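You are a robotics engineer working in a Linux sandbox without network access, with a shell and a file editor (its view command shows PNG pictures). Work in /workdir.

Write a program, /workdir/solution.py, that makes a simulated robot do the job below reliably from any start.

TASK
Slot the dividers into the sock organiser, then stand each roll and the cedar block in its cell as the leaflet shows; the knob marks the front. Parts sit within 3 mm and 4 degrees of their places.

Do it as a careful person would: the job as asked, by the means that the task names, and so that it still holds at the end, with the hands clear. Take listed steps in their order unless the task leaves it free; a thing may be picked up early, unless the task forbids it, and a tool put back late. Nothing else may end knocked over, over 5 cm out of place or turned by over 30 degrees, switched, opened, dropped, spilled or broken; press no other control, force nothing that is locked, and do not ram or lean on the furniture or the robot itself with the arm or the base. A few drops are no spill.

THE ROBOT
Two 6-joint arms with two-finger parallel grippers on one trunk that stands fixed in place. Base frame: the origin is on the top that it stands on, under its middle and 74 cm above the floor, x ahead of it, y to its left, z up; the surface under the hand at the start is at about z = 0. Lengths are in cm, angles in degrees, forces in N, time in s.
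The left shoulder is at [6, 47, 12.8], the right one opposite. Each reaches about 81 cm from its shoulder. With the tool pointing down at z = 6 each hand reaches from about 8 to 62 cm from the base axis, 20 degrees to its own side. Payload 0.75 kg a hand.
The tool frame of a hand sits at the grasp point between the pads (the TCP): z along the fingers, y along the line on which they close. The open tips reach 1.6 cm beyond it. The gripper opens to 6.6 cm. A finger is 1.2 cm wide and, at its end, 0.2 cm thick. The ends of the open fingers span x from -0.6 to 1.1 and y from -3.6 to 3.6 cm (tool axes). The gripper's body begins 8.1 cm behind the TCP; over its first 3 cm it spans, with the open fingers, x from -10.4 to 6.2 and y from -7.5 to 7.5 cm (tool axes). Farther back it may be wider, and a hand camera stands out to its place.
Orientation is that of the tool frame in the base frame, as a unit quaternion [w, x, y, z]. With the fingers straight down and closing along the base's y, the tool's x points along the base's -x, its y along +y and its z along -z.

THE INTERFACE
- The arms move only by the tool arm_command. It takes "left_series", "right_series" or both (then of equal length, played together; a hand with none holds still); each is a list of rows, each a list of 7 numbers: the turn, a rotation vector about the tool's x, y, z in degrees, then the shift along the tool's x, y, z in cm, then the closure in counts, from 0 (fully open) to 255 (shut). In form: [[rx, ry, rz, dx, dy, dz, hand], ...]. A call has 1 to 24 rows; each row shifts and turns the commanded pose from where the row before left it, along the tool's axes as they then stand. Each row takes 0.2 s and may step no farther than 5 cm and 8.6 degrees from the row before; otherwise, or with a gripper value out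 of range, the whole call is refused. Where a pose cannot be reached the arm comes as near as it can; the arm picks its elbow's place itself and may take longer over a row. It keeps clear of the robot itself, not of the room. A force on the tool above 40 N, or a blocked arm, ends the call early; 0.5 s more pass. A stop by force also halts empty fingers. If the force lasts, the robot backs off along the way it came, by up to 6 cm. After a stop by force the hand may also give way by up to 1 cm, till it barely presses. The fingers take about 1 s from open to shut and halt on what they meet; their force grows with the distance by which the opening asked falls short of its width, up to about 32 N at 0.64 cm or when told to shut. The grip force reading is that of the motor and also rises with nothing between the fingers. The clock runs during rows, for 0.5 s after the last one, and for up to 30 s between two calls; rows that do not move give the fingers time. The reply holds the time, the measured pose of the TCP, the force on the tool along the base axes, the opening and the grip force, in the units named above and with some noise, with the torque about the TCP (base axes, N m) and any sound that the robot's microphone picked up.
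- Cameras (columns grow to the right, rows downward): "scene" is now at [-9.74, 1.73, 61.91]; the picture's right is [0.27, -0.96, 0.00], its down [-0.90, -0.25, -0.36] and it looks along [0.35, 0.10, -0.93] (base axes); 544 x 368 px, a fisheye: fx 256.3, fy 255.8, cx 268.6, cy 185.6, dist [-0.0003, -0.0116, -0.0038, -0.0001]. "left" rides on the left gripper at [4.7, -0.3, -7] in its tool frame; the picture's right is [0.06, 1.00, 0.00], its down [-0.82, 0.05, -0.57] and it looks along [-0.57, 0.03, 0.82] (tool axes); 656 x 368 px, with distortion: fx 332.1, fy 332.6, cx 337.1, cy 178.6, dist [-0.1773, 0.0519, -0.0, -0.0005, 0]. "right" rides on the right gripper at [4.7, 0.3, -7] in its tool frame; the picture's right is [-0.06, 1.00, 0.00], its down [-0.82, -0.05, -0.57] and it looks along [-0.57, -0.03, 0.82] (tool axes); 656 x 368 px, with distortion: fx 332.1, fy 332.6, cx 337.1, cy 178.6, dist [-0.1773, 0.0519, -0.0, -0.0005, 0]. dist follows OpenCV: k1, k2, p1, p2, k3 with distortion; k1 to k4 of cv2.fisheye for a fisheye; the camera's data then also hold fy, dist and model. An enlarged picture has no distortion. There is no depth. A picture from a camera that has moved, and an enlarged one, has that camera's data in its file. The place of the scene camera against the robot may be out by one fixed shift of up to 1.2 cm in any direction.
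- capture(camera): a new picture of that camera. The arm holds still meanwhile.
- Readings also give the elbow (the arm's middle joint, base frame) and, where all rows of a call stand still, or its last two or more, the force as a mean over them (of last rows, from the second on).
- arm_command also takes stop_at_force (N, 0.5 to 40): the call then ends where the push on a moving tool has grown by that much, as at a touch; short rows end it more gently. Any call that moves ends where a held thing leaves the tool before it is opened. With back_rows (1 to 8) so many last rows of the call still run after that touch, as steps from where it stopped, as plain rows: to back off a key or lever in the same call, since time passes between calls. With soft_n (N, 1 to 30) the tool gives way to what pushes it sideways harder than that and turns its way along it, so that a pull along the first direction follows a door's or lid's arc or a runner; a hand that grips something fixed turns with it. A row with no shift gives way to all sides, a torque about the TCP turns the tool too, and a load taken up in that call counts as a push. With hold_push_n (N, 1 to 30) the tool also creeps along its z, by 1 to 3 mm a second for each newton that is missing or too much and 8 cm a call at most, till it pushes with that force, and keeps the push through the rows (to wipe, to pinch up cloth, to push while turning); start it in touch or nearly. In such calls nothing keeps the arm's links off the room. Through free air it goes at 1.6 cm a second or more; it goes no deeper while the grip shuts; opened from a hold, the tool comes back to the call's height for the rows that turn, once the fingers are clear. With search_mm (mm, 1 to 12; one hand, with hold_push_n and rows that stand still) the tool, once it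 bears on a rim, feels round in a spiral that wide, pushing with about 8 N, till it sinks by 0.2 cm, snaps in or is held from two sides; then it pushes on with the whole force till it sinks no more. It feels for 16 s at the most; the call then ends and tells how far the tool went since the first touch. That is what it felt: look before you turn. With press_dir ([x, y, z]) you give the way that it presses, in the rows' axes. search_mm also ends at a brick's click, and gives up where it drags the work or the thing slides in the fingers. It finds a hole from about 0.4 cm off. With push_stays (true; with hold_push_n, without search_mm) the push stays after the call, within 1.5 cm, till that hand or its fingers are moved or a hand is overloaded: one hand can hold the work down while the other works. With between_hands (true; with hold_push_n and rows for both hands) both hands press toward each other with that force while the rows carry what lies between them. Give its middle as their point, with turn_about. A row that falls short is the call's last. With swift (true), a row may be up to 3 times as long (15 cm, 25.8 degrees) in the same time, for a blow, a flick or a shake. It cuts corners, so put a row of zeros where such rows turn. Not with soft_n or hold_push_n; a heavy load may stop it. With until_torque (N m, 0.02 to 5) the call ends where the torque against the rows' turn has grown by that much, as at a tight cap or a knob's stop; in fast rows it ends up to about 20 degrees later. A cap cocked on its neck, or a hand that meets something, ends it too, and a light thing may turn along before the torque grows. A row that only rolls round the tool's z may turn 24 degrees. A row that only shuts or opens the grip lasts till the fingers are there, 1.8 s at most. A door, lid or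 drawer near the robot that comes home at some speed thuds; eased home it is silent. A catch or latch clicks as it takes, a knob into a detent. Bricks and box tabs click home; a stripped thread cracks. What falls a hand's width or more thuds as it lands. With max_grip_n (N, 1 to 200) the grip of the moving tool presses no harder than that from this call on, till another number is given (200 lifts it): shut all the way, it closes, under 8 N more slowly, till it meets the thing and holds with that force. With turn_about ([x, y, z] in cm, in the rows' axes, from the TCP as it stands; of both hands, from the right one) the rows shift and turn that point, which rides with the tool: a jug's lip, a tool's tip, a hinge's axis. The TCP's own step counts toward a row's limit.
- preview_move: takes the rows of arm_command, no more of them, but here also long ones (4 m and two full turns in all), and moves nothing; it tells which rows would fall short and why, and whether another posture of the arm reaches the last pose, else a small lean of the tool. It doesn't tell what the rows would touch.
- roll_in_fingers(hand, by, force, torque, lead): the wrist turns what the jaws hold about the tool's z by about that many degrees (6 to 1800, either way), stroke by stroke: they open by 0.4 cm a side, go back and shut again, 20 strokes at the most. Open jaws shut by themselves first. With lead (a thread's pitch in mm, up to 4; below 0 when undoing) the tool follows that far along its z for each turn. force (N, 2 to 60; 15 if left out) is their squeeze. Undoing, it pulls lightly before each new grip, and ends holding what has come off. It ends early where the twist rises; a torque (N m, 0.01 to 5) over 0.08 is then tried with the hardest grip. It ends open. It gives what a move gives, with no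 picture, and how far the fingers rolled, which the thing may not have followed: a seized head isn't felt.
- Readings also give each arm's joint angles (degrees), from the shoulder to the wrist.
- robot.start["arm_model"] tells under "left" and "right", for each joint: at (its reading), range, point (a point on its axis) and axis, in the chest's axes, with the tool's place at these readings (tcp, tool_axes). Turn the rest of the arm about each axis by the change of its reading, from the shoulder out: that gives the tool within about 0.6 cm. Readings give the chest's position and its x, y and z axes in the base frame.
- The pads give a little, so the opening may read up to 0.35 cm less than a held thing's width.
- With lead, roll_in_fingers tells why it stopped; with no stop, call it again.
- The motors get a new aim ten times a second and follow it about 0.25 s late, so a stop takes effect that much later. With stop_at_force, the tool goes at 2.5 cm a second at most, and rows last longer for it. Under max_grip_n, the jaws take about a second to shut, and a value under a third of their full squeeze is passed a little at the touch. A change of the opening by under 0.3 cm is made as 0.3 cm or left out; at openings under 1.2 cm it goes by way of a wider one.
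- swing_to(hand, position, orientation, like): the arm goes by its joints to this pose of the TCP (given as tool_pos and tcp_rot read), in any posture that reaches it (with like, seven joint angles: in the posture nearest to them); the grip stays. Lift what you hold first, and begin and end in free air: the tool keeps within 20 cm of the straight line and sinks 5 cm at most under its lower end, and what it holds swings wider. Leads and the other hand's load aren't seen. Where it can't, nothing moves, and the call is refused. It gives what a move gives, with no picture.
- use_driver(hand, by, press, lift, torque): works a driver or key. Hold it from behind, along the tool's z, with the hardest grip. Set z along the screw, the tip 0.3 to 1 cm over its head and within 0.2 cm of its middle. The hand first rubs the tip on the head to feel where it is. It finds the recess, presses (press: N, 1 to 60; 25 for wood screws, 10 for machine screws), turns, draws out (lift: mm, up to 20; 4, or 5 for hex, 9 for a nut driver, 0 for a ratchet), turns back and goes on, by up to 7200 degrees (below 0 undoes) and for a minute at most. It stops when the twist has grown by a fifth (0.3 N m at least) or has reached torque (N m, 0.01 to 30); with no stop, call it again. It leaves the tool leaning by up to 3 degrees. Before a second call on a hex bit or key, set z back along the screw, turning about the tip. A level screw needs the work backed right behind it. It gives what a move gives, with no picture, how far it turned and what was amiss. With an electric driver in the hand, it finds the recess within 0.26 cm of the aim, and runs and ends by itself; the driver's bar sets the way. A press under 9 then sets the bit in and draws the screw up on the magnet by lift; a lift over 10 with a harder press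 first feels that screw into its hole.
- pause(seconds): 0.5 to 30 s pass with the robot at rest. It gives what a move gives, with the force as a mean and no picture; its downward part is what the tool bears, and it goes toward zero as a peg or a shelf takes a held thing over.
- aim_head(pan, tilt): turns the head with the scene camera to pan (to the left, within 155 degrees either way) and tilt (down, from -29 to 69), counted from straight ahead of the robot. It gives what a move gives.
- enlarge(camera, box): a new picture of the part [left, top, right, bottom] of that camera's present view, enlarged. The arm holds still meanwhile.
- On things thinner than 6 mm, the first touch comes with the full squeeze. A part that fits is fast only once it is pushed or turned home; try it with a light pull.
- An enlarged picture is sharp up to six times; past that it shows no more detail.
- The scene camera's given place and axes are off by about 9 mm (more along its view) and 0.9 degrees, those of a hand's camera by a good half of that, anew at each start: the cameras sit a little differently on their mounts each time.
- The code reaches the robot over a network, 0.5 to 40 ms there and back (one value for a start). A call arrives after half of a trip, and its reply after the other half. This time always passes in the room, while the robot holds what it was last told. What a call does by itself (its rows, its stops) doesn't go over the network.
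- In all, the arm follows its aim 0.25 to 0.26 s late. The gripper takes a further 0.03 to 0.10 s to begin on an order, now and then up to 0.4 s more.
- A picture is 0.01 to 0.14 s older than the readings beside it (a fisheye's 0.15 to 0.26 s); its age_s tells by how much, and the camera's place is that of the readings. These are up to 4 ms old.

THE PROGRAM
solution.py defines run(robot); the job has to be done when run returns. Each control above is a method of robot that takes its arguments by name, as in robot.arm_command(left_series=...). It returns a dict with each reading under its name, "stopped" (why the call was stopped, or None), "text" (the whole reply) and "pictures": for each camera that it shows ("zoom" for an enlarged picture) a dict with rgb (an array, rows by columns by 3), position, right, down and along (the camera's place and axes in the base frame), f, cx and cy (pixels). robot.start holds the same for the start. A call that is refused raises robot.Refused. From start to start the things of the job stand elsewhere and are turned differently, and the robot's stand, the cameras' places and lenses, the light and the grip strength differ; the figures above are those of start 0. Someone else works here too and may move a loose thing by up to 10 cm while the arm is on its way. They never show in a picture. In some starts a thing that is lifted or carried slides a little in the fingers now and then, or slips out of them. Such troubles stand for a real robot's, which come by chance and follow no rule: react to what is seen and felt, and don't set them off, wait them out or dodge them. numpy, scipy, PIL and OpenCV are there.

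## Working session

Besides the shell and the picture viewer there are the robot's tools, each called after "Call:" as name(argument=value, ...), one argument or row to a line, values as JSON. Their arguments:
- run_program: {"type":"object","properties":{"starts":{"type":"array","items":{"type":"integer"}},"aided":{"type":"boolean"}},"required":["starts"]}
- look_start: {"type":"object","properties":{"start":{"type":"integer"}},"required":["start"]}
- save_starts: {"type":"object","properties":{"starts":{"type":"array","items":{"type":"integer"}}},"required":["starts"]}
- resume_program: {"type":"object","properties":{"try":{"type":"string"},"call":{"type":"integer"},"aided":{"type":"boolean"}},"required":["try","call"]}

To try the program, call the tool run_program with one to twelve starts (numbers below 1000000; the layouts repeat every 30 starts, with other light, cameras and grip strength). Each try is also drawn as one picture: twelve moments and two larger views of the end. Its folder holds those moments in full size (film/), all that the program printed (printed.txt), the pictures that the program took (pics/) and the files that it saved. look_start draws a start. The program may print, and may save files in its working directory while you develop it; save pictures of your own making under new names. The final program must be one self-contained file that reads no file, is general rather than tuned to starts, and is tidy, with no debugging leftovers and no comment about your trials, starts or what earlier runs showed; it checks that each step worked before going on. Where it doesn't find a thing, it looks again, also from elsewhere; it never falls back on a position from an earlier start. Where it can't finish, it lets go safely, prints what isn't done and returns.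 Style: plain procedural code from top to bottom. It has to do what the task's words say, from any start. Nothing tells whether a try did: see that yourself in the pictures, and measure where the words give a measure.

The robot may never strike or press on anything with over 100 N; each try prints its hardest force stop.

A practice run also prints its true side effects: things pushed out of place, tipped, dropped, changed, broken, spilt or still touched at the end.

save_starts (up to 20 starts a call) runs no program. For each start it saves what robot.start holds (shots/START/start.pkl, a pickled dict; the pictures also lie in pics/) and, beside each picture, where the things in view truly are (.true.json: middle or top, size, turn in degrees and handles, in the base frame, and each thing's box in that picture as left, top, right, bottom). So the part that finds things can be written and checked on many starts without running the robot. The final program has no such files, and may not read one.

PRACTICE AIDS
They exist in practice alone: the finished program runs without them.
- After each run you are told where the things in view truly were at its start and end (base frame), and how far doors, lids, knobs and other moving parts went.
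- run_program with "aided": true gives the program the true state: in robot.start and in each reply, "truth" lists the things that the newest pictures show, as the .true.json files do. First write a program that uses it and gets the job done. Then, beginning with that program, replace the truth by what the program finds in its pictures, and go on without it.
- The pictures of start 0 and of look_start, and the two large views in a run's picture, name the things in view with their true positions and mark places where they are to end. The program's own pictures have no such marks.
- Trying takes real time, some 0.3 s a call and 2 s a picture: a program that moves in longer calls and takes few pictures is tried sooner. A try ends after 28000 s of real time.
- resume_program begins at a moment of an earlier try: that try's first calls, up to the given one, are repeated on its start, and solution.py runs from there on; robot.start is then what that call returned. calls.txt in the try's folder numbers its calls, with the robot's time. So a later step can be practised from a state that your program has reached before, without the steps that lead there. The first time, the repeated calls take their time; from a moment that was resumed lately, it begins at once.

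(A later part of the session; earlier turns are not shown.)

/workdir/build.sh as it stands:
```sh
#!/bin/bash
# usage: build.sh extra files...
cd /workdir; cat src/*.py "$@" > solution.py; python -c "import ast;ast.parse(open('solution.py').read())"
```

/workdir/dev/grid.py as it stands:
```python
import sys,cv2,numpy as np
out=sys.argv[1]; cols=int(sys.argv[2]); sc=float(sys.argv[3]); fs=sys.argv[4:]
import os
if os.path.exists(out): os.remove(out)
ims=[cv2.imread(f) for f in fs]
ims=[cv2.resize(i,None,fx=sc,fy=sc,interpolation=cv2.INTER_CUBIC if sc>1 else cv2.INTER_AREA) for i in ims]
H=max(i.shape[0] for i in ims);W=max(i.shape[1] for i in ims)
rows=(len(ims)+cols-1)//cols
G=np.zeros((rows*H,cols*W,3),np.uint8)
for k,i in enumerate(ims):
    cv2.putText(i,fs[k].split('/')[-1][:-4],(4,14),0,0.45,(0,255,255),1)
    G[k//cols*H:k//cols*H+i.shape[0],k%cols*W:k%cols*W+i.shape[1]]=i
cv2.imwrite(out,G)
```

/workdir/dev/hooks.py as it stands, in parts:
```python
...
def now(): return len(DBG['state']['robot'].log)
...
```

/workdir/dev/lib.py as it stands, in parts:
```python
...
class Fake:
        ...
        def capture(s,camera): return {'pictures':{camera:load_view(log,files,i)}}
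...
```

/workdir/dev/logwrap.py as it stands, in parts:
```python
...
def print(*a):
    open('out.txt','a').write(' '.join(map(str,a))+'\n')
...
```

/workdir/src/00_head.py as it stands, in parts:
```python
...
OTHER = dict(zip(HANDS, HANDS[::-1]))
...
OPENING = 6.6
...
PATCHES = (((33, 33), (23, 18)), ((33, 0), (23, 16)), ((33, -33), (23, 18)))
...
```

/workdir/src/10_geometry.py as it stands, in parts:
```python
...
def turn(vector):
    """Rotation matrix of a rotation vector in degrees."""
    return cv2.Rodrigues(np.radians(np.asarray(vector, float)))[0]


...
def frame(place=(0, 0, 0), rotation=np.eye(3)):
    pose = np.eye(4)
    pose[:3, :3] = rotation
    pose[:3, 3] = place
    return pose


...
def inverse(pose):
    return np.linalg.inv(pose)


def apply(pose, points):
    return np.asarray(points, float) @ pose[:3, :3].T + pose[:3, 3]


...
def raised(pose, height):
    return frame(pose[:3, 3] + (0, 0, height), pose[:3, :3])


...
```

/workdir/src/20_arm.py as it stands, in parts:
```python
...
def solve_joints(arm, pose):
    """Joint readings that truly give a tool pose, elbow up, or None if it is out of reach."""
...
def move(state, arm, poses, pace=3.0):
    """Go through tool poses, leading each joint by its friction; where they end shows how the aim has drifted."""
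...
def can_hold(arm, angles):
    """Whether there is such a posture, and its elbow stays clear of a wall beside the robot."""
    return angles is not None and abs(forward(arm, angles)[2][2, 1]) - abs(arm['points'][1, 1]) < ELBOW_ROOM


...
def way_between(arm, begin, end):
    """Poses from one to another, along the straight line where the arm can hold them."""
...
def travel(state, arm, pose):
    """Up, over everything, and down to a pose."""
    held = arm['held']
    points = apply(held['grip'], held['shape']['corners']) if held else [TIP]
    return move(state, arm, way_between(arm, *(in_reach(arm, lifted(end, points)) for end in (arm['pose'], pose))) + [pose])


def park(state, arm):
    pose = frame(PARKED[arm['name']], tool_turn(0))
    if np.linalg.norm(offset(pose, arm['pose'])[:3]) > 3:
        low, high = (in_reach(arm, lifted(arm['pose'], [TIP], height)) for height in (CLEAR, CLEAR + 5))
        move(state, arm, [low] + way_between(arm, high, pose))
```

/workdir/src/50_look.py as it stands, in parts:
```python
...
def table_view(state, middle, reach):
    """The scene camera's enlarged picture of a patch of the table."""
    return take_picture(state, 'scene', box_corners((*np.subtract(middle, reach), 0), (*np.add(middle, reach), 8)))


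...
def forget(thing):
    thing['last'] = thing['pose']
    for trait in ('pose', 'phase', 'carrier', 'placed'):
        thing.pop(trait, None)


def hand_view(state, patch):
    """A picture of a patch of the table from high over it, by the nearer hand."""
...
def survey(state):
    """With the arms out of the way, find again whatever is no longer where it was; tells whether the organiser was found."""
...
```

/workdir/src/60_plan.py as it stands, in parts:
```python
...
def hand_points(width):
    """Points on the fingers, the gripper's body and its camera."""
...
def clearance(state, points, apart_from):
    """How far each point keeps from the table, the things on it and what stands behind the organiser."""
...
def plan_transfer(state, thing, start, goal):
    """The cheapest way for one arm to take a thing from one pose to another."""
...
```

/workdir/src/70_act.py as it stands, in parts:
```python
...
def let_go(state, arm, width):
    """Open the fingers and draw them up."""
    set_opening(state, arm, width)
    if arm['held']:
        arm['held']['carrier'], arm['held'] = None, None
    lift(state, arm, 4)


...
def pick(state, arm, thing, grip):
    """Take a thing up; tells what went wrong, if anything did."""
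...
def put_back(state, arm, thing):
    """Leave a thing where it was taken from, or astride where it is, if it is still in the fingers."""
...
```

View /workdir/start0/pics/000_scene.png

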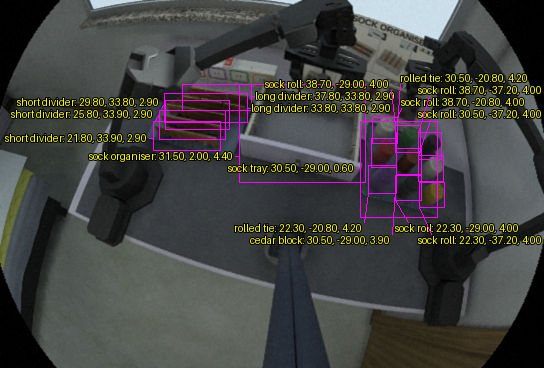

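```bash
cd /workdir && cat dev/lib.py dev/ed.py dev/lay.py dev/lay1.py dev/feas.py; ls runs/033_start112/film; python3 - <<'EOF'
import json,glob
t=json.load(open(sorted(glob.glob('shots/0/pics/*scene*.true.json'))[0]))
for x in (t if isinstance(t,list) else t.get('things',t)): print({k:v for k,v in x.items() if k!='box'})
EOF
```

```text
import glob,pickle,time,sys,os
for _f in sorted(glob.glob('/workdir/src/*.py')): exec(compile(open(_f).read(),_f,'exec'))
np.set_printoptions(precision=2,suppress=True,linewidth=220)
def overlay(view,things,scenery,scale=1.5,crop=None):
    im=cv2.resize(np.ascontiguousarray(view['rgb'][:,:,::-1]),None,fx=scale,fy=scale,interpolation=cv2.INTER_CUBIC)
    for k,t in enumerate(things):
        r=visible_edges(view,t,scenery)
        for a in project(view,view['camera']['pose'],r[:,0]):
            cv2.circle(im,tuple((((a+.5)*scale-.5)*8).astype(int).tolist()),8,[(0,0,255),(0,255,0),(255,255,0),(255,0,255),(0,255,255)][k%5],-1,cv2.LINE_AA,3)
    return im
def montage(ims,cols,out='/workdir/view/a.png'):
    H=max(i.shape[0] for i in ims);W=max(i.shape[1] for i in ims); rows=(len(ims)+cols-1)//cols
    G=np.zeros((rows*H,cols*W,3),np.uint8)
    for k,i in enumerate(ims): G[k//cols*H:k//cols*H+i.shape[0],k%cols*W:k%cols*W+i.shape[1]]=i
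    cv2.imwrite(out,G)
def read_pose(r,h):
    w,x,y,z=r[h+'_tcp_rot']; return frame(r[h+'_tool_pos'],Rotation.from_quat([x,y,z,w]).as_matrix())
if os.path.exists('/workdir/view/a.png'): os.remove('/workdir/view/a.png')
def load_log(d):
    log=pickle.load(open(d+'/log.pkl','rb'))
    files=[f for f in sorted(glob.glob(d+'/pics/*.png'),key=lambda f:int(os.path.basename(f).split('_')[0])) if not os.path.basename(f).startswith('000')]
    calls=[i for i,(n,k,r) in enumerate(log) if n in('capture','enlarge')]
    assert len(files)==len(calls),(len(files),len(calls))
    return log,dict(zip(calls,files))
def load_view(log,files,i):
    v=dict(list(log[i][2]['pictures'].values())[0]); v['rgb']=cv2.imread(files[i])[:,:,::-1].copy(); return v
class Fake:
    def __init__(s,d,at=0):
        s.all,s.files=load_log(d); s.start=s.all[0][2]; s.at=at; s.log=s.all[:1]
    def __getattr__(s,n):
        def f(**k):
            s.at+=1
            while s.all[s.at][0]!=n: s.at+=1
            r=dict(s.all[s.at][2]); s.log=s.all[:s.at+1]
            if s.at in s.files: r['pictures']={list(r['pictures'])[0]:load_view(s.all,s.files,s.at)}
            return r
        return f
def fresh(robot):
    organiser = {'kind': 'organiser', 'shape': organiser_shape()}
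    dividers = [{'kind': 'long', 'shape': divider_shape(27.8, SHORT_SLOTS, 1), 'place': place} for place in slots_of('long')]
    dividers += [{'kind': 'short', 'shape': divider_shape(19.8, LONG_SLOTS, -1), 'place': place} for place in slots_of('short')]
    rolls = [{'kind': kind, 'shape': roll_shape(kind)} for kind in CONTENTS]
    return {'robot': robot, 'eye': {'correction': np.eye(4)}, 'organiser': organiser, 'things': [organiser, *dividers, *rolls],
             **{hand: make_arm(robot.start, hand) for hand in HANDS}}
def load_look(d,i,log,files):
    st,arm,thing,spread=pickle.load(open(f'{d}/look{i:04d}.pkl','rb'))
    class R:
        start=log[0][2]
        def capture(s,camera): return {'pictures':{camera:load_view(log,files,i)}}
        def enlarge(s,camera,box): return {'pictures':{'zoom':load_view(log,files,i+1)}}
    st['robot']=R(); return st,arm,thing,spread
def true_err(log,i,st,thing):
    mine=inverse(st['organiser']['pose'])@thing['pose']
    T=log[i+1][2]['truth']+log[i][2]['truth']
    o=next(t for _,_,r in log[:i+2][::-1] for t in r.get('truth',[]) if t['name']=='sock organiser')
    O=level(*o['centre'][:2],0,o['yaw']+90)@level(1.175,0,0)
    t=min(T,key=lambda t:np.linalg.norm(apply(inverse(O),t['centre'])-mine[:3,3])+(t['name']=='sock organiser')*9)
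    return mine[:3,3]-apply(inverse(O),t['centre']),t['tilt'],o['yaw']
def sub(f,a,b,cnt=1):
    f='/workdir/src/'+f; s=open(f).read(); assert a in s,(f,a); open(f,'w').write(s.replace(a,b,cnt))
def between(f,a,b,new):
    f='/workdir/src/'+f; s=open(f).read(); i=s.index(a); j=s.index(b,i) if b else len(s); open(f,'w').write(s[:i]+new+s[j:])


def lay(state, thing, x, y, yaw, z=0.6):
    goal = frame((x, y, z + thing['shape']['radius']), turn((0, 0, yaw)) @ turn((0, 90, 0)))
    step = plan_transfer(state, thing, thing['pose'], goal)
    print('LAY', thing['kind'], x, y, yaw, describe(step) if 'arm' in step else None)
    if 'arm' not in step: return False
    arm = step['arm']; park(state, state[OTHER[arm['name']]]); thing['pose'] = step['start']
    print(pick(state, arm, thing, step['grip']))
    if not arm['held']: return False
    travel(state, arm, raised(step['goal'], 2) @ inverse(thing['grip']))
    lower(state, arm, step['goal'] @ inverse(thing['grip']), 0.6)
    let_go(state, arm, OPENING); thing['pose'] = thing['origin']; forget(thing)
    return True


def fill(state, dividers, rolls):
    for k, spots in ((7, ((17, -26), (16, -22))), (4, ((16, -12), (17, -8), (16, -16)))):
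        any(lay(state, rolls[k], x, y, yaw, 0.3) for x, y in spots for yaw in (280, 300, 260))
    for hand in HANDS: park(state, state[hand])
    cv2.imwrite('ends.png', table_view(state, (17, -17), (8, 14))['rgb'][:, :, ::-1])
exec(open('dev/lib.py').read())
d='runs/031_start103'; log,files=load_log(d)
i=sorted(int(f[-8:-4]) for f in glob.glob(d+'/look*.pkl'))[0]
st,arm,thing,sp=load_look(d,i,log,files)
t=[t for t in st['things'] if t['kind']=='purple'][0]
st['things']=[o for o in st['things'] if o['kind'] not in ROLLS]+[t]
print(st['right']['range'].T)
for x,y in ((17,-8),(17,5),(22,-22),(30,-22),(43,-22),(22,-36),(33,-36),(44,-36),(30,-46),(42,-46)):
    s=''
    for yaw in range(0,360,20):
        pose=frame((x,y,2.9),turn((0,0,yaw))@turn((0,90,0))); best='.'
        for tilt in (-45,45):
            g=frame((0,0,t['shape']['height']/2-1.75),tool_turn(0,tilt))@frame(-TIP)
            for h in HANDS:
                if postures(st,st[h],t,pose,g,OPENING): best=h[0] if best in '.'+h[0] else 'B'
        s+=best
    print((x,y),s)
00_0s.png
01_50s.png
02_101s.png
03_145s.png
04_213s.png
05_321s.png
06_428s.png
07_682s.png
08_805s.png
09_926s.png
10_1079s.png
11_1136s.png
{'name': 'sock organiser', 'centre': [31.5, 2.0, 4.4], 'size': [30.6, 24.4, 8.8], 'yaw': -90.0, 'tilt': 0, 'foot_top_z': [0.0, 8.8]}
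{'name': 'long divider', 'centre': [37.8, 33.8, 2.9], 'size': [27.8, 0.4, 5.0], 'yaw': -90.0, 'tilt': 0, 'foot_top_z': [0.4, 5.4]}
{'name': 'long divider', 'centre': [33.8, 33.8, 2.9], 'size': [27.8, 0.4, 5.0], 'yaw': -90.0, 'tilt': 0, 'foot_top_z': [0.4, 5.4]}
{'name': 'short divider', 'centre': [29.8, 33.8, 2.9], 'size': [19.8, 0.4, 5.0], 'yaw': -90.0, 'tilt': 0, 'foot_top_z': [0.4, 5.4]}
{'name': 'short divider', 'centre': [25.8, 33.9, 2.9], 'size': [19.8, 0.4, 5.0], 'yaw': -90.0, 'tilt': 0, 'foot_top_z': [0.4, 5.4]}
{'name': 'short divider', 'centre': [21.8, 33.9, 2.9], 'size': [19.8, 0.4, 5.0], 'yaw': -90.0, 'tilt': 0, 'foot_top_z': [0.4, 5.4]}
{'name': 'sock roll', 'centre': [30.5, -37.2, 4.0], 'size': [5.1, 5.1, 7.2], 'yaw': -90.0, 'tilt': 0, 'foot_top_z': [0.4, 7.6]}
{'name': 'sock roll', 'centre': [38.7, -20.8, 4.0], 'size': [5.1, 5.1, 7.2], 'yaw': -90.0, 'tilt': 0, 'foot_top_z': [0.4, 7.6]}
{'name': 'sock roll', 'centre': [22.3, -29.0, 4.0], 'size': [5.1, 5.1, 7.2], 'yaw': -90.0, 'tilt': 0, 'foot_top_z': [0.4, 7.6]}
{'name': 'sock roll', 'centre': [38.7, -37.2, 4.0], 'size': [5.1, 5.1, 7.2], 'yaw': -90.0, 'tilt': 0, 'foot_top_z': [0.4, 7.6]}
{'name': 'sock roll', 'centre': [38.7, -29.0, 4.0], 'size': [5.1, 5.1, 7.2], 'yaw': -90.0, 'tilt': 0, 'foot_top_z': [0.4, 7.6]}
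{'name': 'sock roll', 'centre': [22.3, -37.2, 4.0], 'size': [5.1, 5.1, 7.2], 'yaw': -90.0, 'tilt': 0, 'foot_top_z': [0.4, 7.6]}
{'name': 'rolled tie', 'centre': [30.5, -20.8, 4.2], 'size': [5.1, 5.1, 7.6], 'yaw': -90.0, 'tilt': 0, 'foot_top_z': [0.4, 8.0]}
{'name': 'rolled tie', 'centre': [22.3, -20.8, 4.2], 'size': [5.1, 5.1, 7.6], 'yaw': -90.0, 'tilt': 0, 'foot_top_z': [0.4, 8.0]}
{'name': 'cedar block', 'centre': [30.5, -29.0, 3.9], 'size': [4.7, 4.7, 7.0], 'yaw': -90.0, 'tilt': 0, 'foot_top_z': [0.4, 7.4]}
{'name': 'sock tray', 'centre': [30.5, -29.0, 0.6], 'size': [25.0, 25.0, 1.2], 'yaw': -90.0, 'tilt': 0, 'foot_top_z': [0.0, 1.2]}
```

```bash
cd /workdir && python3 dev/grid.py view/a.png 2 1 runs/033_start112/film/07_682s.png runs/033_start112/film/11_1136s.png; cat runs/033_start112/printed.txt; wc -l runs/033_start112/calls.txt; tail -3 runs/033_start112/calls.txt | cut -c1-200; ls runs/033_start112/pics | tail -5; grep -h -B3 -A3 "held thing left" runs/02[5-9]*/out.txt runs/03*/out.txt | grep -v "fit@" | cut -c1-170; python3 - <<'EOF'
import pickle
s=pickle.load(open('shots/0/start.pkl','rb'))
print(s['arm_model']['right']['range'])
EOF
```

```text
Not done: a cedar block; it was not found.
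887 runs/033_start112/calls.txt
885 1135.7 s enlarge
886 1135.8 s enlarge
887 1135.8 s enlarge
936_zoom.png
937_zoom.json
937_zoom.png
938_zoom.json
938_zoom.png
look 423 black est [  5.99 -39.12   4.  ] lean 0.0 err [-0.03  0.08  0.  ] tilt 0 sup 0.68 
  lowered 427 [ 0.01 -0.05 -0.16 -0.06  0.06 -0.  ] [ 0.9 -0.3  4.5]
STOP 428 stopped in row 6 (right hand): the held thing left the tool; the commanded pose is now the measured one
PUT_BACK 429
RESULT 431 it slipped out of the fingers None no pose
--
look 270 white est [ -2.15 -39.11   4.  ] lean 0.0 err [0.03 0.09 0.  ] tilt 0 sup 0.77 
  lowered 274 [ 0.05 -0.06 -0.08 -0.06  0.   -0.34] [ 0.9 -0.2  5.9]
STOP 277 stopped in row 6 (right hand): the held thing left the tool; the commanded pose is now the measured one
PUT_BACK 278
RESULT 280 it did not get over its place None no pose
--
look 682 cedar est [ -2.19 -30.93   3.9 ] lean 0.0 err [-0.02  0.07  0.  ] tilt 0 sup 0.91 
  lowered 686 [-0.1  -0.02 -0.16 -0.11  0.23  0.21] [-3.3 -0.3  1.3]
STOP 688 stopped in row 6 (right hand): the held thing left the tool; the commanded pose is now the measured one
PUT_BACK 689
RESULT 691 it did not get over its place None no pose
[[-175.0, 175.0], [-104.0, 70.0], [0.0, 0.0], [2.0, 178.0], [-175.0, 175.0], [-105.0, 126.0], [-175.0, 175.0]]
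```

View /workdir/view/a.png

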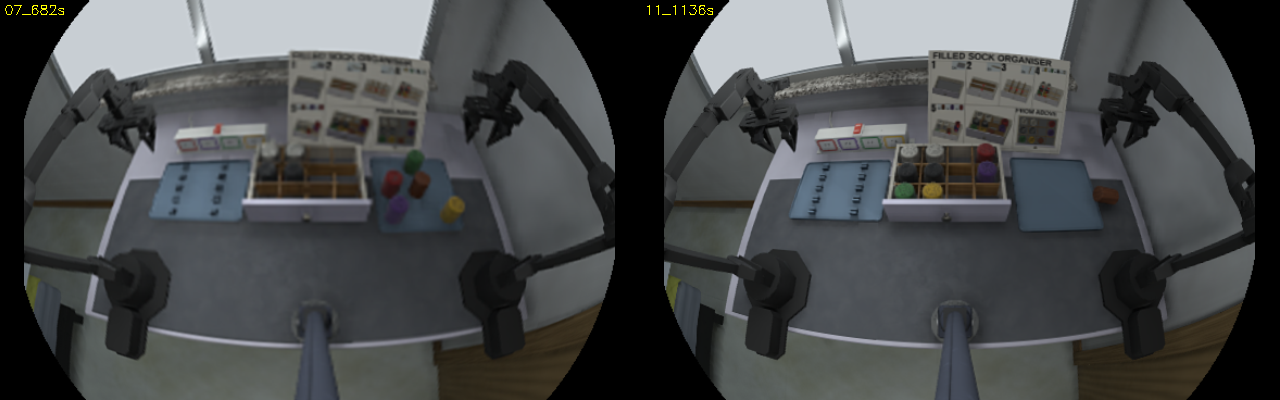

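```bash
cd /workdir && cat > dev/drop.py <<'EOF'


def drop(state, thing, x, y, heading, tilt=35, height=3):
    """Practice only: let a roll fall, leaning toward a heading."""
    step = plan_transfer(state, thing, thing['pose'], raised(thing['pose'], 0.1))
    if 'arm' not in step: print('NODROP'); return False
    arm = step['arm']; park(state, state[OTHER[arm['name']]]); thing['pose'] = step['start']
    if pick(state, arm, thing, step['grip']): return False
    lean = turn(tilt * np.array([-np.sin(np.radians(heading)), np.cos(np.radians(heading)), 0]))
    upright = frame((x, y, height + 4.5), thing['pose'][:3, :3])
    for pose in (frame(upright[:3, 3], lean @ upright[:3, :3]), frame(upright[:3, 3], lean.T @ upright[:3, :3])):
        if can_hold(arm, solve_joints(arm, pose @ inverse(thing['grip']))): break
    travel(state, arm, raised(upright, 3) @ inverse(thing['grip']))
    print('DROP', now(), thing['kind'], x, y, heading, move(state, arm, [pose @ inverse(thing['grip'])]))
    let_go(state, arm, OPENING); thing['pose'] = thing['origin']; forget(thing)
    return True
EOF
cat > dev/drop1.py <<'EOF'


def fill(state, dividers, rolls):
    side = np.sign(np.mean([r['pose'][1, 3] for r in rolls]))
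    rng = np.random.default_rng(int(abs(state['organiser']['pose'][1, 3]) * 1000))
    order = sorted(rolls, key=lambda r: r['pose'][0, 3])
    spots = [r['pose'][:2, 3].copy() for r in order]
    for roll, spot in zip(order[:6], [(14, -10 * side), (14, 3 * side), (14, 16 * side), spots[0], spots[2], spots[4]]):
        drop(state, roll, *spot, rng.uniform(0, 360))
    survey(state)
    for k, patch in enumerate(PATCHES):
        cv2.imwrite(f'scene{k}.png', table_view(state, *patch)['rgb'][:, :, ::-1])
        cv2.imwrite(f'hand{k}.png', hand_view(state, patch)['rgb'][:, :, ::-1])
    print([(t['name'], t['centre'], t['yaw'], t['tilt'], t['size']) for t in state['robot'].capture(camera='scene').get('truth', [])])
    pickle.dump({k: v for k, v in state.items() if k != 'robot'}, open('state.pkl', 'wb'))
EOF
./build.sh dev/logwrap.py dev/hooks.py dev/drop.py dev/drop1.py
```

```text
(no output)
```

Call:
run_program(
  starts=[0,13,7],
  aided=true,
)

```text
start 0: the program crashed; ended at 191 s after 114 calls; force stops 0; side effects: none; picture: runs/036_start0/film.png
truly, at the start (base frame, cm): sock organiser middle [31.5, 2.0, 4.4], turned -90.0 degrees; long divider middle [37.8, 33.8, 2.9], turned -90.0 degrees; long divider middle [33.8, 33.8, 2.9], turned -90.0 degrees; short divider middle [29.8, 33.8, 2.9], turned -90.0 degrees; short divider middle [25.8, 33.9, 2.9], turned -90.0 degrees; short divider middle [21.8, 33.9, 2.9], turned -90.0 degrees; sock roll middle [30.5, -37.2, 4.0], turned -90.0 degrees; sock roll middle [38.7, -20.8, 4.0], turned -90.0 degrees; sock roll middle [22.3, -29.0, 4.0], turned -90.0 degrees; sock roll middle [38.7, -37.2, 4.0], turned -90.0 degrees; sock roll middle [38.7, -29.0, 4.0], turned -90.0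 degrees; sock roll middle [22.3, -37.2, 4.0], turned -90.0 degrees; rolled tie middle [30.5, -20.8, 4.2], turned -90.0 degrees; rolled tie middle [22.3, -20.8, 4.2], turned -90.0 degrees; cedar block middle [30.5, -29.0, 3.9], turned -90.0 degrees; sock tray middle [30.5, -29.0, 0.6], turned -90.0 degrees
truly, at the end (base frame, cm): sock organiser middle [29.5, 23.1, 4.4], turned -113.0 degrees; long divider middle [44.9, 49.9, 2.9], turned -110.0 degrees; long divider middle [41.2, 51.3, 2.9], turned -110.0 degrees; short divider middle [37.4, 52.6, 2.9], turned -110.0 degrees; short divider middle [33.7, 54.0, 2.9], turned -110.0 degrees; short divider middle [29.9, 55.4, 2.9], turned -110.0 degrees; sock roll middle [29.0, -29.2, 4.0], turned -110.0 degrees; sock roll middle [38.7, -20.8, 4.0], turned -90.0 degrees; sock roll middle [16.3, -2.7, 3.6], turned -93.0 degrees; sock roll middle [38.7, -37.2, 4.0], turned -90.0 degrees; sock roll middle [38.7, -29.0, 4.0], turned -90.0 degrees; sock roll middle [14.8, -16.1, 3.6], turned -94.0 degrees; rolled tie middle [30.5, -20.8, 4.2], turned -90.0 degrees; rolled tie middle [15.0, 9.2, 3.8], turned -73.0 degrees; cedar block middle [21.0, -36.9, 3.9], turned -90.0 degrees; socket bar switch middle [48.9, 29.8, 8.1], turned to -6.0 degrees (shut -6.0, open 6.0)
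truly, parts that move: socket bar switch turns from -6 (shut) to 6 (open) degrees: -6 at the start, -6 to -6 on the way, -6 at the end
Traceback (most recent call last):
  File "solution.py", line 1445, in run
    try: _run(robot)
         ~~~~^^^^^^^
  File "solution.py", line 1408, in run
    trouble = get_ready(state) or fill(state, dividers, rolls)
                                  ~~~~^^^^^^^^^^^^^^^^^^^^^^^^
  File "solution.py", line 1519, in fill
    survey(state)
    ~~~~~~^^^^^^^
  File "solution.py", line 1479, in g
    r=f(*a,**k)
  File "solution.py", line 936, in survey
    if rate(state, views, thing) < (SEEN if thing.get('placed') else 0.5):
       ~~~~^^^^^^^^^^^^^^^^^^^^^
  File "solution.py", line 1480, in g
    if after: after(r,b,*a)
              ~~~~~^^^^^^^^
  File "solution.py", line 1491, in <lambda>
    wrap('rate',lambda r,b,state,views,thing:print('  rate',truth_of(state,thing),round(float(r),2)))
                                                            ~~~~~~~~^^^^^^^^^^^^^
  File "solution.py", line 1474, in truth_of
    return s+f" err {mine[:3,3]-apply(inverse(O),t['centre'])} tilt {t['tilt']}"
                                                                     ~^^^^^^^^
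KeyError: 'tilt'

start 13: the program ran to its end; ended at 227 s after 125 calls; force stops 0; side effects: none; picture: runs/036_start13/film.png
truly, at the start (base frame, cm): sock organiser middle [36.5, 2.0, 4.4], turned -90.0 degrees; long divider middle [43.0, 35.0, 2.9], turned -90.0 degrees; long divider middle [39.0, 35.0, 2.9], turned -90.0 degrees; short divider middle [35.0, 35.0, 2.9], turned -90.0 degrees; short divider middle [31.0, 35.0, 2.9], turned -90.0 degrees; short divider middle [27.0, 35.0, 2.9], turned -90.0 degrees; sock roll middle [35.5, -37.2, 4.0], turned -90.0 degrees; sock roll middle [43.7, -20.8, 4.0], turned -90.0 degrees; sock roll middle [27.3, -29.0, 4.0], turned -90.0 degrees; sock roll middle [43.7, -37.2, 4.0], turned -90.0 degrees; sock roll middle [43.7, -29.0, 4.0], turned -90.0 degrees; sock roll middle [27.3, -37.2, 4.0], turned -90.0 degrees; rolled tie middle [35.5, -20.8, 4.2], turned -90.0 degrees; rolled tie middle [27.3, -20.8, 4.2], turned -90.0 degrees; cedar block middle [35.5, -29.0, 3.9], turned -90.0 degrees; sock tray middle [35.5, -29.0, 0.6], turned -90.0 degrees
truly, at the end (base frame, cm): sock organiser middle [35.5, 11.4, 4.4], turned -107.0 degrees; long divider middle [45.2, 42.0, 2.9], turned -96.0 degrees; long divider middle [41.2, 42.4, 2.9], turned -96.0 degrees; short divider middle [37.3, 42.8, 2.9], turned -96.0 degrees; short divider middle [33.3, 43.2, 2.9], turned -96.0 degrees; short divider middle [29.3, 43.7, 2.9], turned -96.0 degrees; sock roll middle [33.7, -29.6, 4.0], turned -85.0 degrees; sock roll middle [43.7, -20.8, 4.0], turned -90.0 degrees; sock roll middle [15.6, -3.0, 3.6], turned -75.0 degrees; sock roll middle [43.7, -37.2, 4.0], turned -90.0 degrees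; sock roll middle [43.7, -29.0, 4.0], turned -90.0 degrees; sock roll middle [15.9, -16.5, 3.6], turned -91.0 degrees; rolled tie middle [35.5, -20.8, 4.2], turned -90.0 degrees; rolled tie middle [14.9, 10.2, 3.8], turned -89.0 degrees; cedar block middle [25.9, -36.4, 3.9], turned -88.0 degrees; divider tray middle [37.3, 43.1, 1.0], turned -96.0 degrees
truly, parts that move: socket bar switch turns from -6 (shut) to 6 (open) degrees: -6 at the start, -6 to -6 on the way, -6 at the end

start 7: the program ran to its end; ended at 232 s after 132 calls; force stops 0; side effects: none; picture: runs/036_start7/film.png
truly, at the start (base frame, cm): sock organiser middle [36.5, 2.0, 4.4], turned -90.0 degrees; long divider middle [43.0, 35.0, 2.9], turned -90.0 degrees; long divider middle [39.0, 35.0, 2.9], turned -90.0 degrees; short divider middle [35.0, 35.0, 2.9], turned -90.0 degrees; short divider middle [31.0, 35.0, 2.9], turned -90.0 degrees; short divider middle [27.0, 35.0, 2.9], turned -90.0 degrees; sock roll middle [35.5, -37.2, 4.0], turned -90.0 degrees; sock roll middle [43.7, -20.8, 4.0], turned -90.0 degrees; sock roll middle [27.3, -29.0, 4.0], turned -90.0 degrees; sock roll middle [43.7, -37.2, 4.0], turned -90.0 degrees; sock roll middle [43.7, -29.0, 4.0], turned -90.0 degrees; sock roll middle [27.3, -37.2, 4.0], turned -90.0 degrees; rolled tie middle [35.5, -20.8, 4.2], turned -90.0 degrees; rolled tie middle [27.3, -20.8, 4.2], turned -90.0 degrees; cedar block middle [35.5, -29.0, 3.9], turned -90.0 degrees; sock tray middle [35.5, -29.0, 0.6], turned -90.0 degrees
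truly, at the end (base frame, cm): sock organiser middle [36.9, 3.0, 4.4], turned -91.0 degrees; long divider middle [43.0, 35.0, 2.9], turned -90.0 degrees; long divider middle [39.0, 35.0, 2.9], turned -90.0 degrees; short divider middle [35.0, 35.0, 2.9], turned -90.0 degrees; short divider middle [31.0, 35.0, 2.9], turned -90.0 degrees; short divider middle [27.0, 35.0, 2.9], turned -90.0 degrees; sock roll middle [37.4, -29.1, 4.0], turned -90.0 degrees; sock roll middle [43.7, -20.8, 4.0], turned -90.0 degrees; sock roll middle [15.2, -2.1, 3.6], turned -62.0 degrees; sock roll middle [43.7, -37.2, 4.0], turned -90.0 degrees; sock roll middle [43.7, -29.0, 4.0], turned -90.0 degrees; sock roll middle [17.7, -17.0, 3.6], turned -139.0 degrees; rolled tie middle [26.9, -22.7, 4.2], turned -75.0 degrees; rolled tie middle [14.9, 10.7, 3.8], turned -80.0 degrees; cedar block middle [25.8, -36.5, 3.9], turned -81.0 degrees; divider tray middle [35.0, 35.0, 1.0], turned -90.0 degrees
truly, parts that move: socket bar switch turns from -6 (shut) to 6 (open) degrees: -6 at the start, -6 to -6 on the way, -6 at the end
```

```bash
cd /workdir && grep -v "fit@\|rate" runs/036_start0/out.txt | cut -c1-170 | head -40; python3 - <<'EOF'
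exec(open('dev/lib.py').read())
log=pickle.load(open('runs/036_start0/log.pkl','rb'))
for i in range(34,64):
    n,k,r=log[i]
    o=[t['centre'] for t in r.get('truth',[]) if t['name']=='sock organiser']
    print(i,n,list(k)[:1],len(list(k.values())[0]) if n=='arm_command' else '',r['right_tool_pos'],np.round(r['right_joint angles']),r['right_ft_force'],o)
EOF
```

```text
SURVEY 11 True lost []
look 29 purple est [-10.39 -22.79   4.2 ] lean 0.0 err [-0.01  0.01  0.  ] tilt 0 sup 0.65 
  lowered 35 [-0.01 -0.03 -0.09 -0.08  0.09  0.15] [0.5 1.8 5.3]
DROP 37 purple 14 10.0 181.21013045452116 None
look 46 black est [-10.44 -31.01   4.  ] lean 0.0 err [ -1.35 -12.55   0.2 ] tilt 0 sup 0.58 
  lowered 50 [-0.07  0.03 -0.08 -0.11 -0.03  0.18] [1.4 0.6 4.8]
DROP 54 black 14 -3.0 173.16449731260096 None
look 62 yellow est [-10.37 -39.21   4.  ] lean 0.0 err [ -7.12 -10.3    0.4 ] tilt 0 sup 0.84 
  lowered 69 [-0.15  0.   -0.26 -0.1   0.3   0.32] [-4.9 -1.6  1.9]
DROP 72 yellow 14 -16.0 105.184740337765 None
LOOKFAIL 79 red est [ -2.29 -22.78   4.2 ] lean 0.0 err [0.95 6.13 0.6 ] tilt 0 sup 0.86 
look 83 cedar est [ -2.21 -30.97   3.9 ] lean 0.0 err [ 1.03 -2.06  0.3 ] tilt 0 sup 0.91 
  lowered 87 [-0.03  0.02  0.06  0.13 -0.09  0.12] [1.9 0.4 4.4]
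DROP 90 cedar 22.229552524879256 -37.2934753323191 164.54503707033356 None
look 97 white est [ -2.2  -39.18   4.  ] lean 0.0 err [-2.81  2.65  0.4 ] tilt 0 sup 0.77 
  lowered 101 [-0.13  0.06  0.06 -0.08  0.14  0.1 ] [-0.1 -0.7  4.9]
DROP 104 white 30.2982552611469 -28.949126669007587 345.60710255290473 None
cpu 23 wall 116
34 arm_command ['right_series'] 2 [22.2, -20.85, 7.97] [ 56.  -2.   0. 122.   4.  60.   1.] [0.5, 1.8, 5.3] [[31.5, 2.0, 4.4]]
35 arm_command ['right_series'] 1 [22.24, -20.84, 7.91] [ 56.  -2.   0. 122.   4.  60.   1.] [-2.6, -4.4, 3.6] [[31.5, 2.0, 4.4]]
36 arm_command ['right_series'] 7 [22.2, -20.78, 12.04] [ 56.  -6.   0. 118.   4.  68.   2.] [0.6, 0.7, -7.2] [[31.5, 2.0, 4.4]]
37 arm_command ['right_series'] 24 [12.37, 9.53, 8.91] [ 94.  52.   0.  40. -32.  93.  38.] [-0.5, -27.6, -1.9] [[29.5, 23.1, 4.4]]
38 arm_command ['right_series'] 1 [12.39, 9.55, 8.9] [ 94.  52.   0.  39. -32.  93.  38.] [0.5, -28.6, -2.5] [[29.5, 23.1, 4.4]]
39 arm_command ['right_series'] 1 [13.04, 9.63, 8.92] [ 94.  52.   0.  39. -32.  92.  38.] [0.6, -8.7, -0.1] [[29.5, 23.1, 4.4]]
40 arm_command ['right_series'] 6 [13.4, 9.66, 12.6] [ 93.  53.   0.  31. -33.  98.  34.] [0.8, -3.3, -5.2] [[29.5, 23.1, 4.4]]
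41 arm_command ['right_series'] 1 [13.4, 9.66, 12.64] [ 93.  53.   0.  31. -33.  98.  34.] [0.5, -2.6, -4.2] [[29.5, 23.1, 4.4]]
42 arm_command ['right_series'] 24 [19.6, -17.57, 12.16] [ 68.   3.   0. 108.  -5.  78.  24.] [3.5, 11.5, 0.9] [[29.5, 23.1, 4.4]]
43 arm_command ['right_series'] 11 [22.43, -28.34, 10.77] [ 45.  -9.   0. 124.   4.  74.   6.] [-0.6, 1.0, 4.5] [[29.5, 23.1, 4.4]]Traceback (most recent call last):
  File "<stdin>", line 6, in <module>
KeyError: 'right_tool_pos'
```

View /workdir/runs/036_start0/film.png

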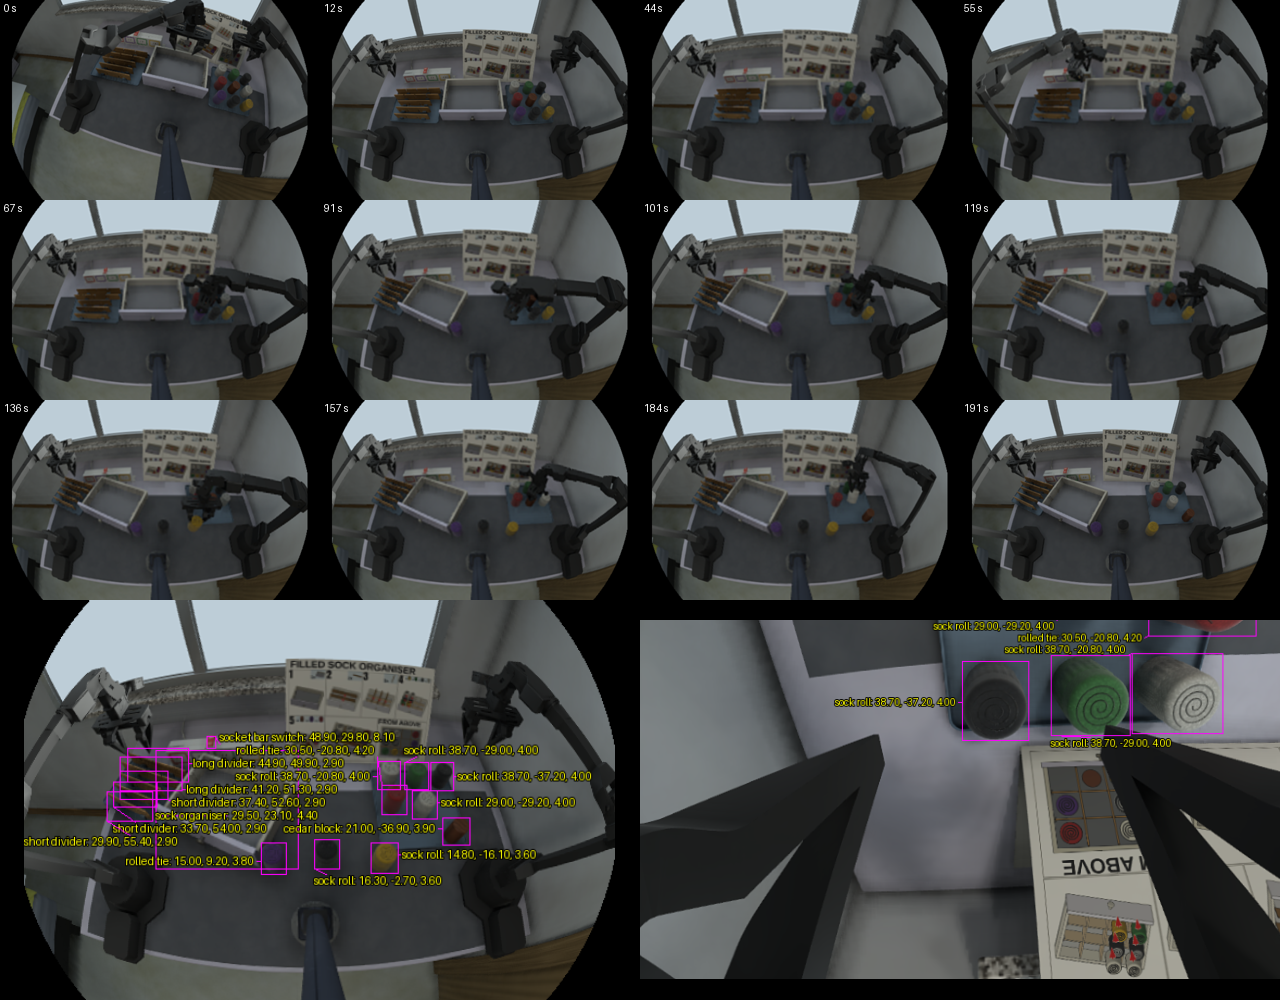

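```bash
cd /workdir && cat > dev/drop.py <<'EOF'


def drop(state, thing, x, y, rng, tilt=62, height=12):
    """Practice only: let a roll fall, leaning toward a random heading."""
    step = plan_transfer(state, thing, thing['pose'], frame((x, y, 16)))
    if 'arm' not in step: print('NODROP'); return False
    arm = step['arm']; park(state, state[OTHER[arm['name']]]); thing['pose'] = step['start']
    if pick(state, arm, thing, step['grip']): return False
    upright = step['goal']
    for _ in range(200):
        heading = rng.uniform(0, 360)
        lean = turn(tilt * np.array([-np.sin(np.radians(heading)), np.cos(np.radians(heading)), 0]))
        pose = frame((x, y, 3.5), lean @ upright[:3, :3]) @ inverse(thing['grip'])
        pts = hand_points(OPENING)
        while clearance(state, apply(pose, pts), thing).min() < 1.5 and pose[2, 3] < 25: pose = raised(pose, 0.5)
        a, b = solve_joints(arm, pose), solve_joints(arm, upright @ inverse(thing['grip']))
        high = frame((*pose[:2, 3], 22), pose[:3, :3])
        if can_hold(arm, a) and np.abs(a - b).max() < 100 and solve_joints(arm, high) is not None and pose[2, 3] < height: break
    else:
        print('NOHEADING'); put_back(state, arm, thing); return False
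    if travel(state, arm, upright @ inverse(thing['grip'])): put_back(state, arm, thing); return False
    print('DROP', now(), thing['kind'], x, y, heading, pose[2, 3], move(state, arm, way_between(arm, arm['pose'], high) + [pose]))
    let_go(state, arm, OPENING); move(state, arm, [high]); park(state, arm); thing['pose'] = thing['origin']; forget(thing)
    return True
EOF
sed -i 's/drop(state, roll, \*spot, rng.uniform(0, 360))/drop(state, roll, *spot, rng)/; s/(14, -10 \* side), (14, 3 \* side), (14, 16 \* side), spots\[0\], spots\[2\], spots\[4\]/(14, -6 * side), (14, 6 * side), (15, 18 * side), spots[0], spots[2], spots[4]/' dev/drop1.py
sed -i "s/tilt {t\['tilt'\]}/tilt {t.get('tilt')}/" dev/hooks.py; sed -i "s/t\['yaw'\], t\['tilt'\], t\['size'\]/t.get('yaw'), t.get('tilt'), t.get('size')/" dev/drop1.py
./build.sh dev/logwrap.py dev/hooks.py dev/drop.py dev/drop1.py
```

```text
(no output)
```

Call:
run_program(
  starts=[13],
  aided=true,
)

```text
start 13: the program ran to its end; ended at 267 s after 140 calls; force stops 0; side effects: none; picture: runs/037_start13/film.png
truly, at the start (base frame, cm): sock organiser middle [36.5, 2.0, 4.4], turned -90.0 degrees; long divider middle [43.0, 35.0, 2.9], turned -90.0 degrees; long divider middle [39.0, 35.0, 2.9], turned -90.0 degrees; short divider middle [35.0, 35.0, 2.9], turned -90.0 degrees; short divider middle [31.0, 35.0, 2.9], turned -90.0 degrees; short divider middle [27.0, 35.0, 2.9], turned -90.0 degrees; sock roll middle [35.5, -37.2, 4.0], turned -90.0 degrees; sock roll middle [43.7, -20.8, 4.0], turned -90.0 degrees; sock roll middle [27.3, -29.0, 4.0], turned -90.0 degrees; sock roll middle [43.7, -37.2, 4.0], turned -90.0 degrees; sock roll middle [43.7, -29.0, 4.0], turned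 -90.0 degrees; sock roll middle [27.3, -37.2, 4.0], turned -90.0 degrees; rolled tie middle [35.5, -20.8, 4.2], turned -90.0 degrees; rolled tie middle [27.3, -20.8, 4.2], turned -90.0 degrees; cedar block middle [35.5, -29.0, 3.9], turned -90.0 degrees; sock tray middle [35.5, -29.0, 0.6], turned -90.0 degrees
truly, at the end (base frame, cm): sock organiser middle [36.5, 2.0, 4.4], turned -90.0 degrees; long divider middle [43.0, 35.0, 2.9], turned -90.0 degrees; long divider middle [39.0, 35.0, 2.9], turned -90.0 degrees; short divider middle [35.0, 35.0, 2.9], turned -90.0 degrees; short divider middle [31.0, 35.0, 2.9], turned -90.0 degrees; short divider middle [27.0, 35.0, 2.9], turned -90.0 degrees; sock roll middle [34.8, -26.1, 2.9], turned -17.0 degrees; sock roll middle [43.7, -20.8, 4.0], turned -90.0 degrees; sock roll middle [14.4, -13.3, 2.5], turned 100.0 degrees; sock roll middle [43.7, -37.2, 4.0], turned -90.0 degrees; sock roll middle [45.1, -28.4, 4.0], turned -89.0 degrees; sock roll middle [13.4, -26.3, 2.6], turned 85.0 degrees; rolled tie middle [27.0, -18.5, 3.4], turned -28.0 degrees; rolled tie middle [32.8, -18.1, 3.5], turned -37.0 degrees; cedar block middle [40.3, -29.0, 2.7], turned -170.0 degrees; divider tray middle [35.0, 35.0, 1.0], turned -90.0 degrees
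truly, parts that move: socket bar switch turns from -6 (shut) to 6 (open) degrees: -6 at the start, -6 to -6 on the way, -6 at the end
```

```bash
cd /workdir && d=runs/037_start13; grep -v "fit@\|rate\|lowered" $d/out.txt | cut -c1-900 | tail -22; python3 dev/grid.py view/a.png 3 0.8 $d/scene[012].png $d/hand[012].png
```

```text
look 106 white est [ -2.09 -39.19   4.  ] lean 0.0 err [-0.01  0.01  0.  ] tilt 0 sup 0.78 
DROP 113 white 35.07900887032877 -27.787112190330937 258.7166122672741 6.319834333723126 None
SURVEY 126 True lost ['black', 'yellow', 'cedar', 'purple', 'red']
HAND_VIEW 127
HAND_VIEW 131
HAND_VIEW 137
[('sock organiser', [36.5, 2.0, 4.4], -90.0, 0, [30.6, 24.4, 8.8]), ('long divider', [43.0, 35.0, 2.9], -90.0, 0, [27.8, 0.4, 5.0]), ('long divider', [39.0, 35.0, 2.9], -90.0, 0, [27.8, 0.4, 5.0]), ('short divider', [35.0, 35.0, 2.9], -90.0, 0, [19.8, 0.4, 5.0]), ('short divider', [31.0, 35.0, 2.9], -90.0, 0, [19.8, 0.4, 5.0]), ('short divider', [27.0, 35.0, 2.9], -90.0, 0, [19.8, 0.4, 5.0]), ('sock roll', [34.8, -26.1, 2.9], -17.0, 90, [5.1, 5.1, 7.2]), ('sock roll', [43.7, -20.8, 4.0], -90.0, 0, [5.1, 5.1, 7.2]), ('sock roll', [14.4, -13.3, 2.5], 100.0, 90, [5.1, 5.1, 7.2]), ('sock roll', [43.7, -37.2, 4.0], -90.0, 0, [5.1, 5.1, 7.2]), ('sock roll', [45.1, -28.4, 4.0], -89.0, 0, [5.1, 5.1, 7.2]), ('sock roll', [13.4, -26.3, 2.6], 85.0, 90, [5.1, 5.1, 7.2]), ('rolled tie', [27.0, -18.5, 3.4], -28.0, 99, [5.1, 5.1, 7.6]), ('rolled tie', [32.8, -18.1, 3.5], -37.0, 79, [5.1, 5.1, 7.6]), ('
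Not done: a long divider; it is not in its place.
Not done: a long divider; it is not in its place.
Not done: a short divider; it is not in its place.
Not done: a short divider; it is not in its place.
Not done: a short divider; it is not in its place.
Not done: a white roll; it is not in its place.
Not done: a white roll; it is not in its place.
Not done: a black roll; it is not in its place.
Not done: a black roll; it is not in its place.
Not done: a yellow roll; it is not in its place.
Not done: a green roll; it is not in its place.
Not done: a cedar block; it is not in its place.
Not done: a purple roll; it is not in its place.
Not done: a red roll; it is not in its place.
cpu 32 wall 134
```

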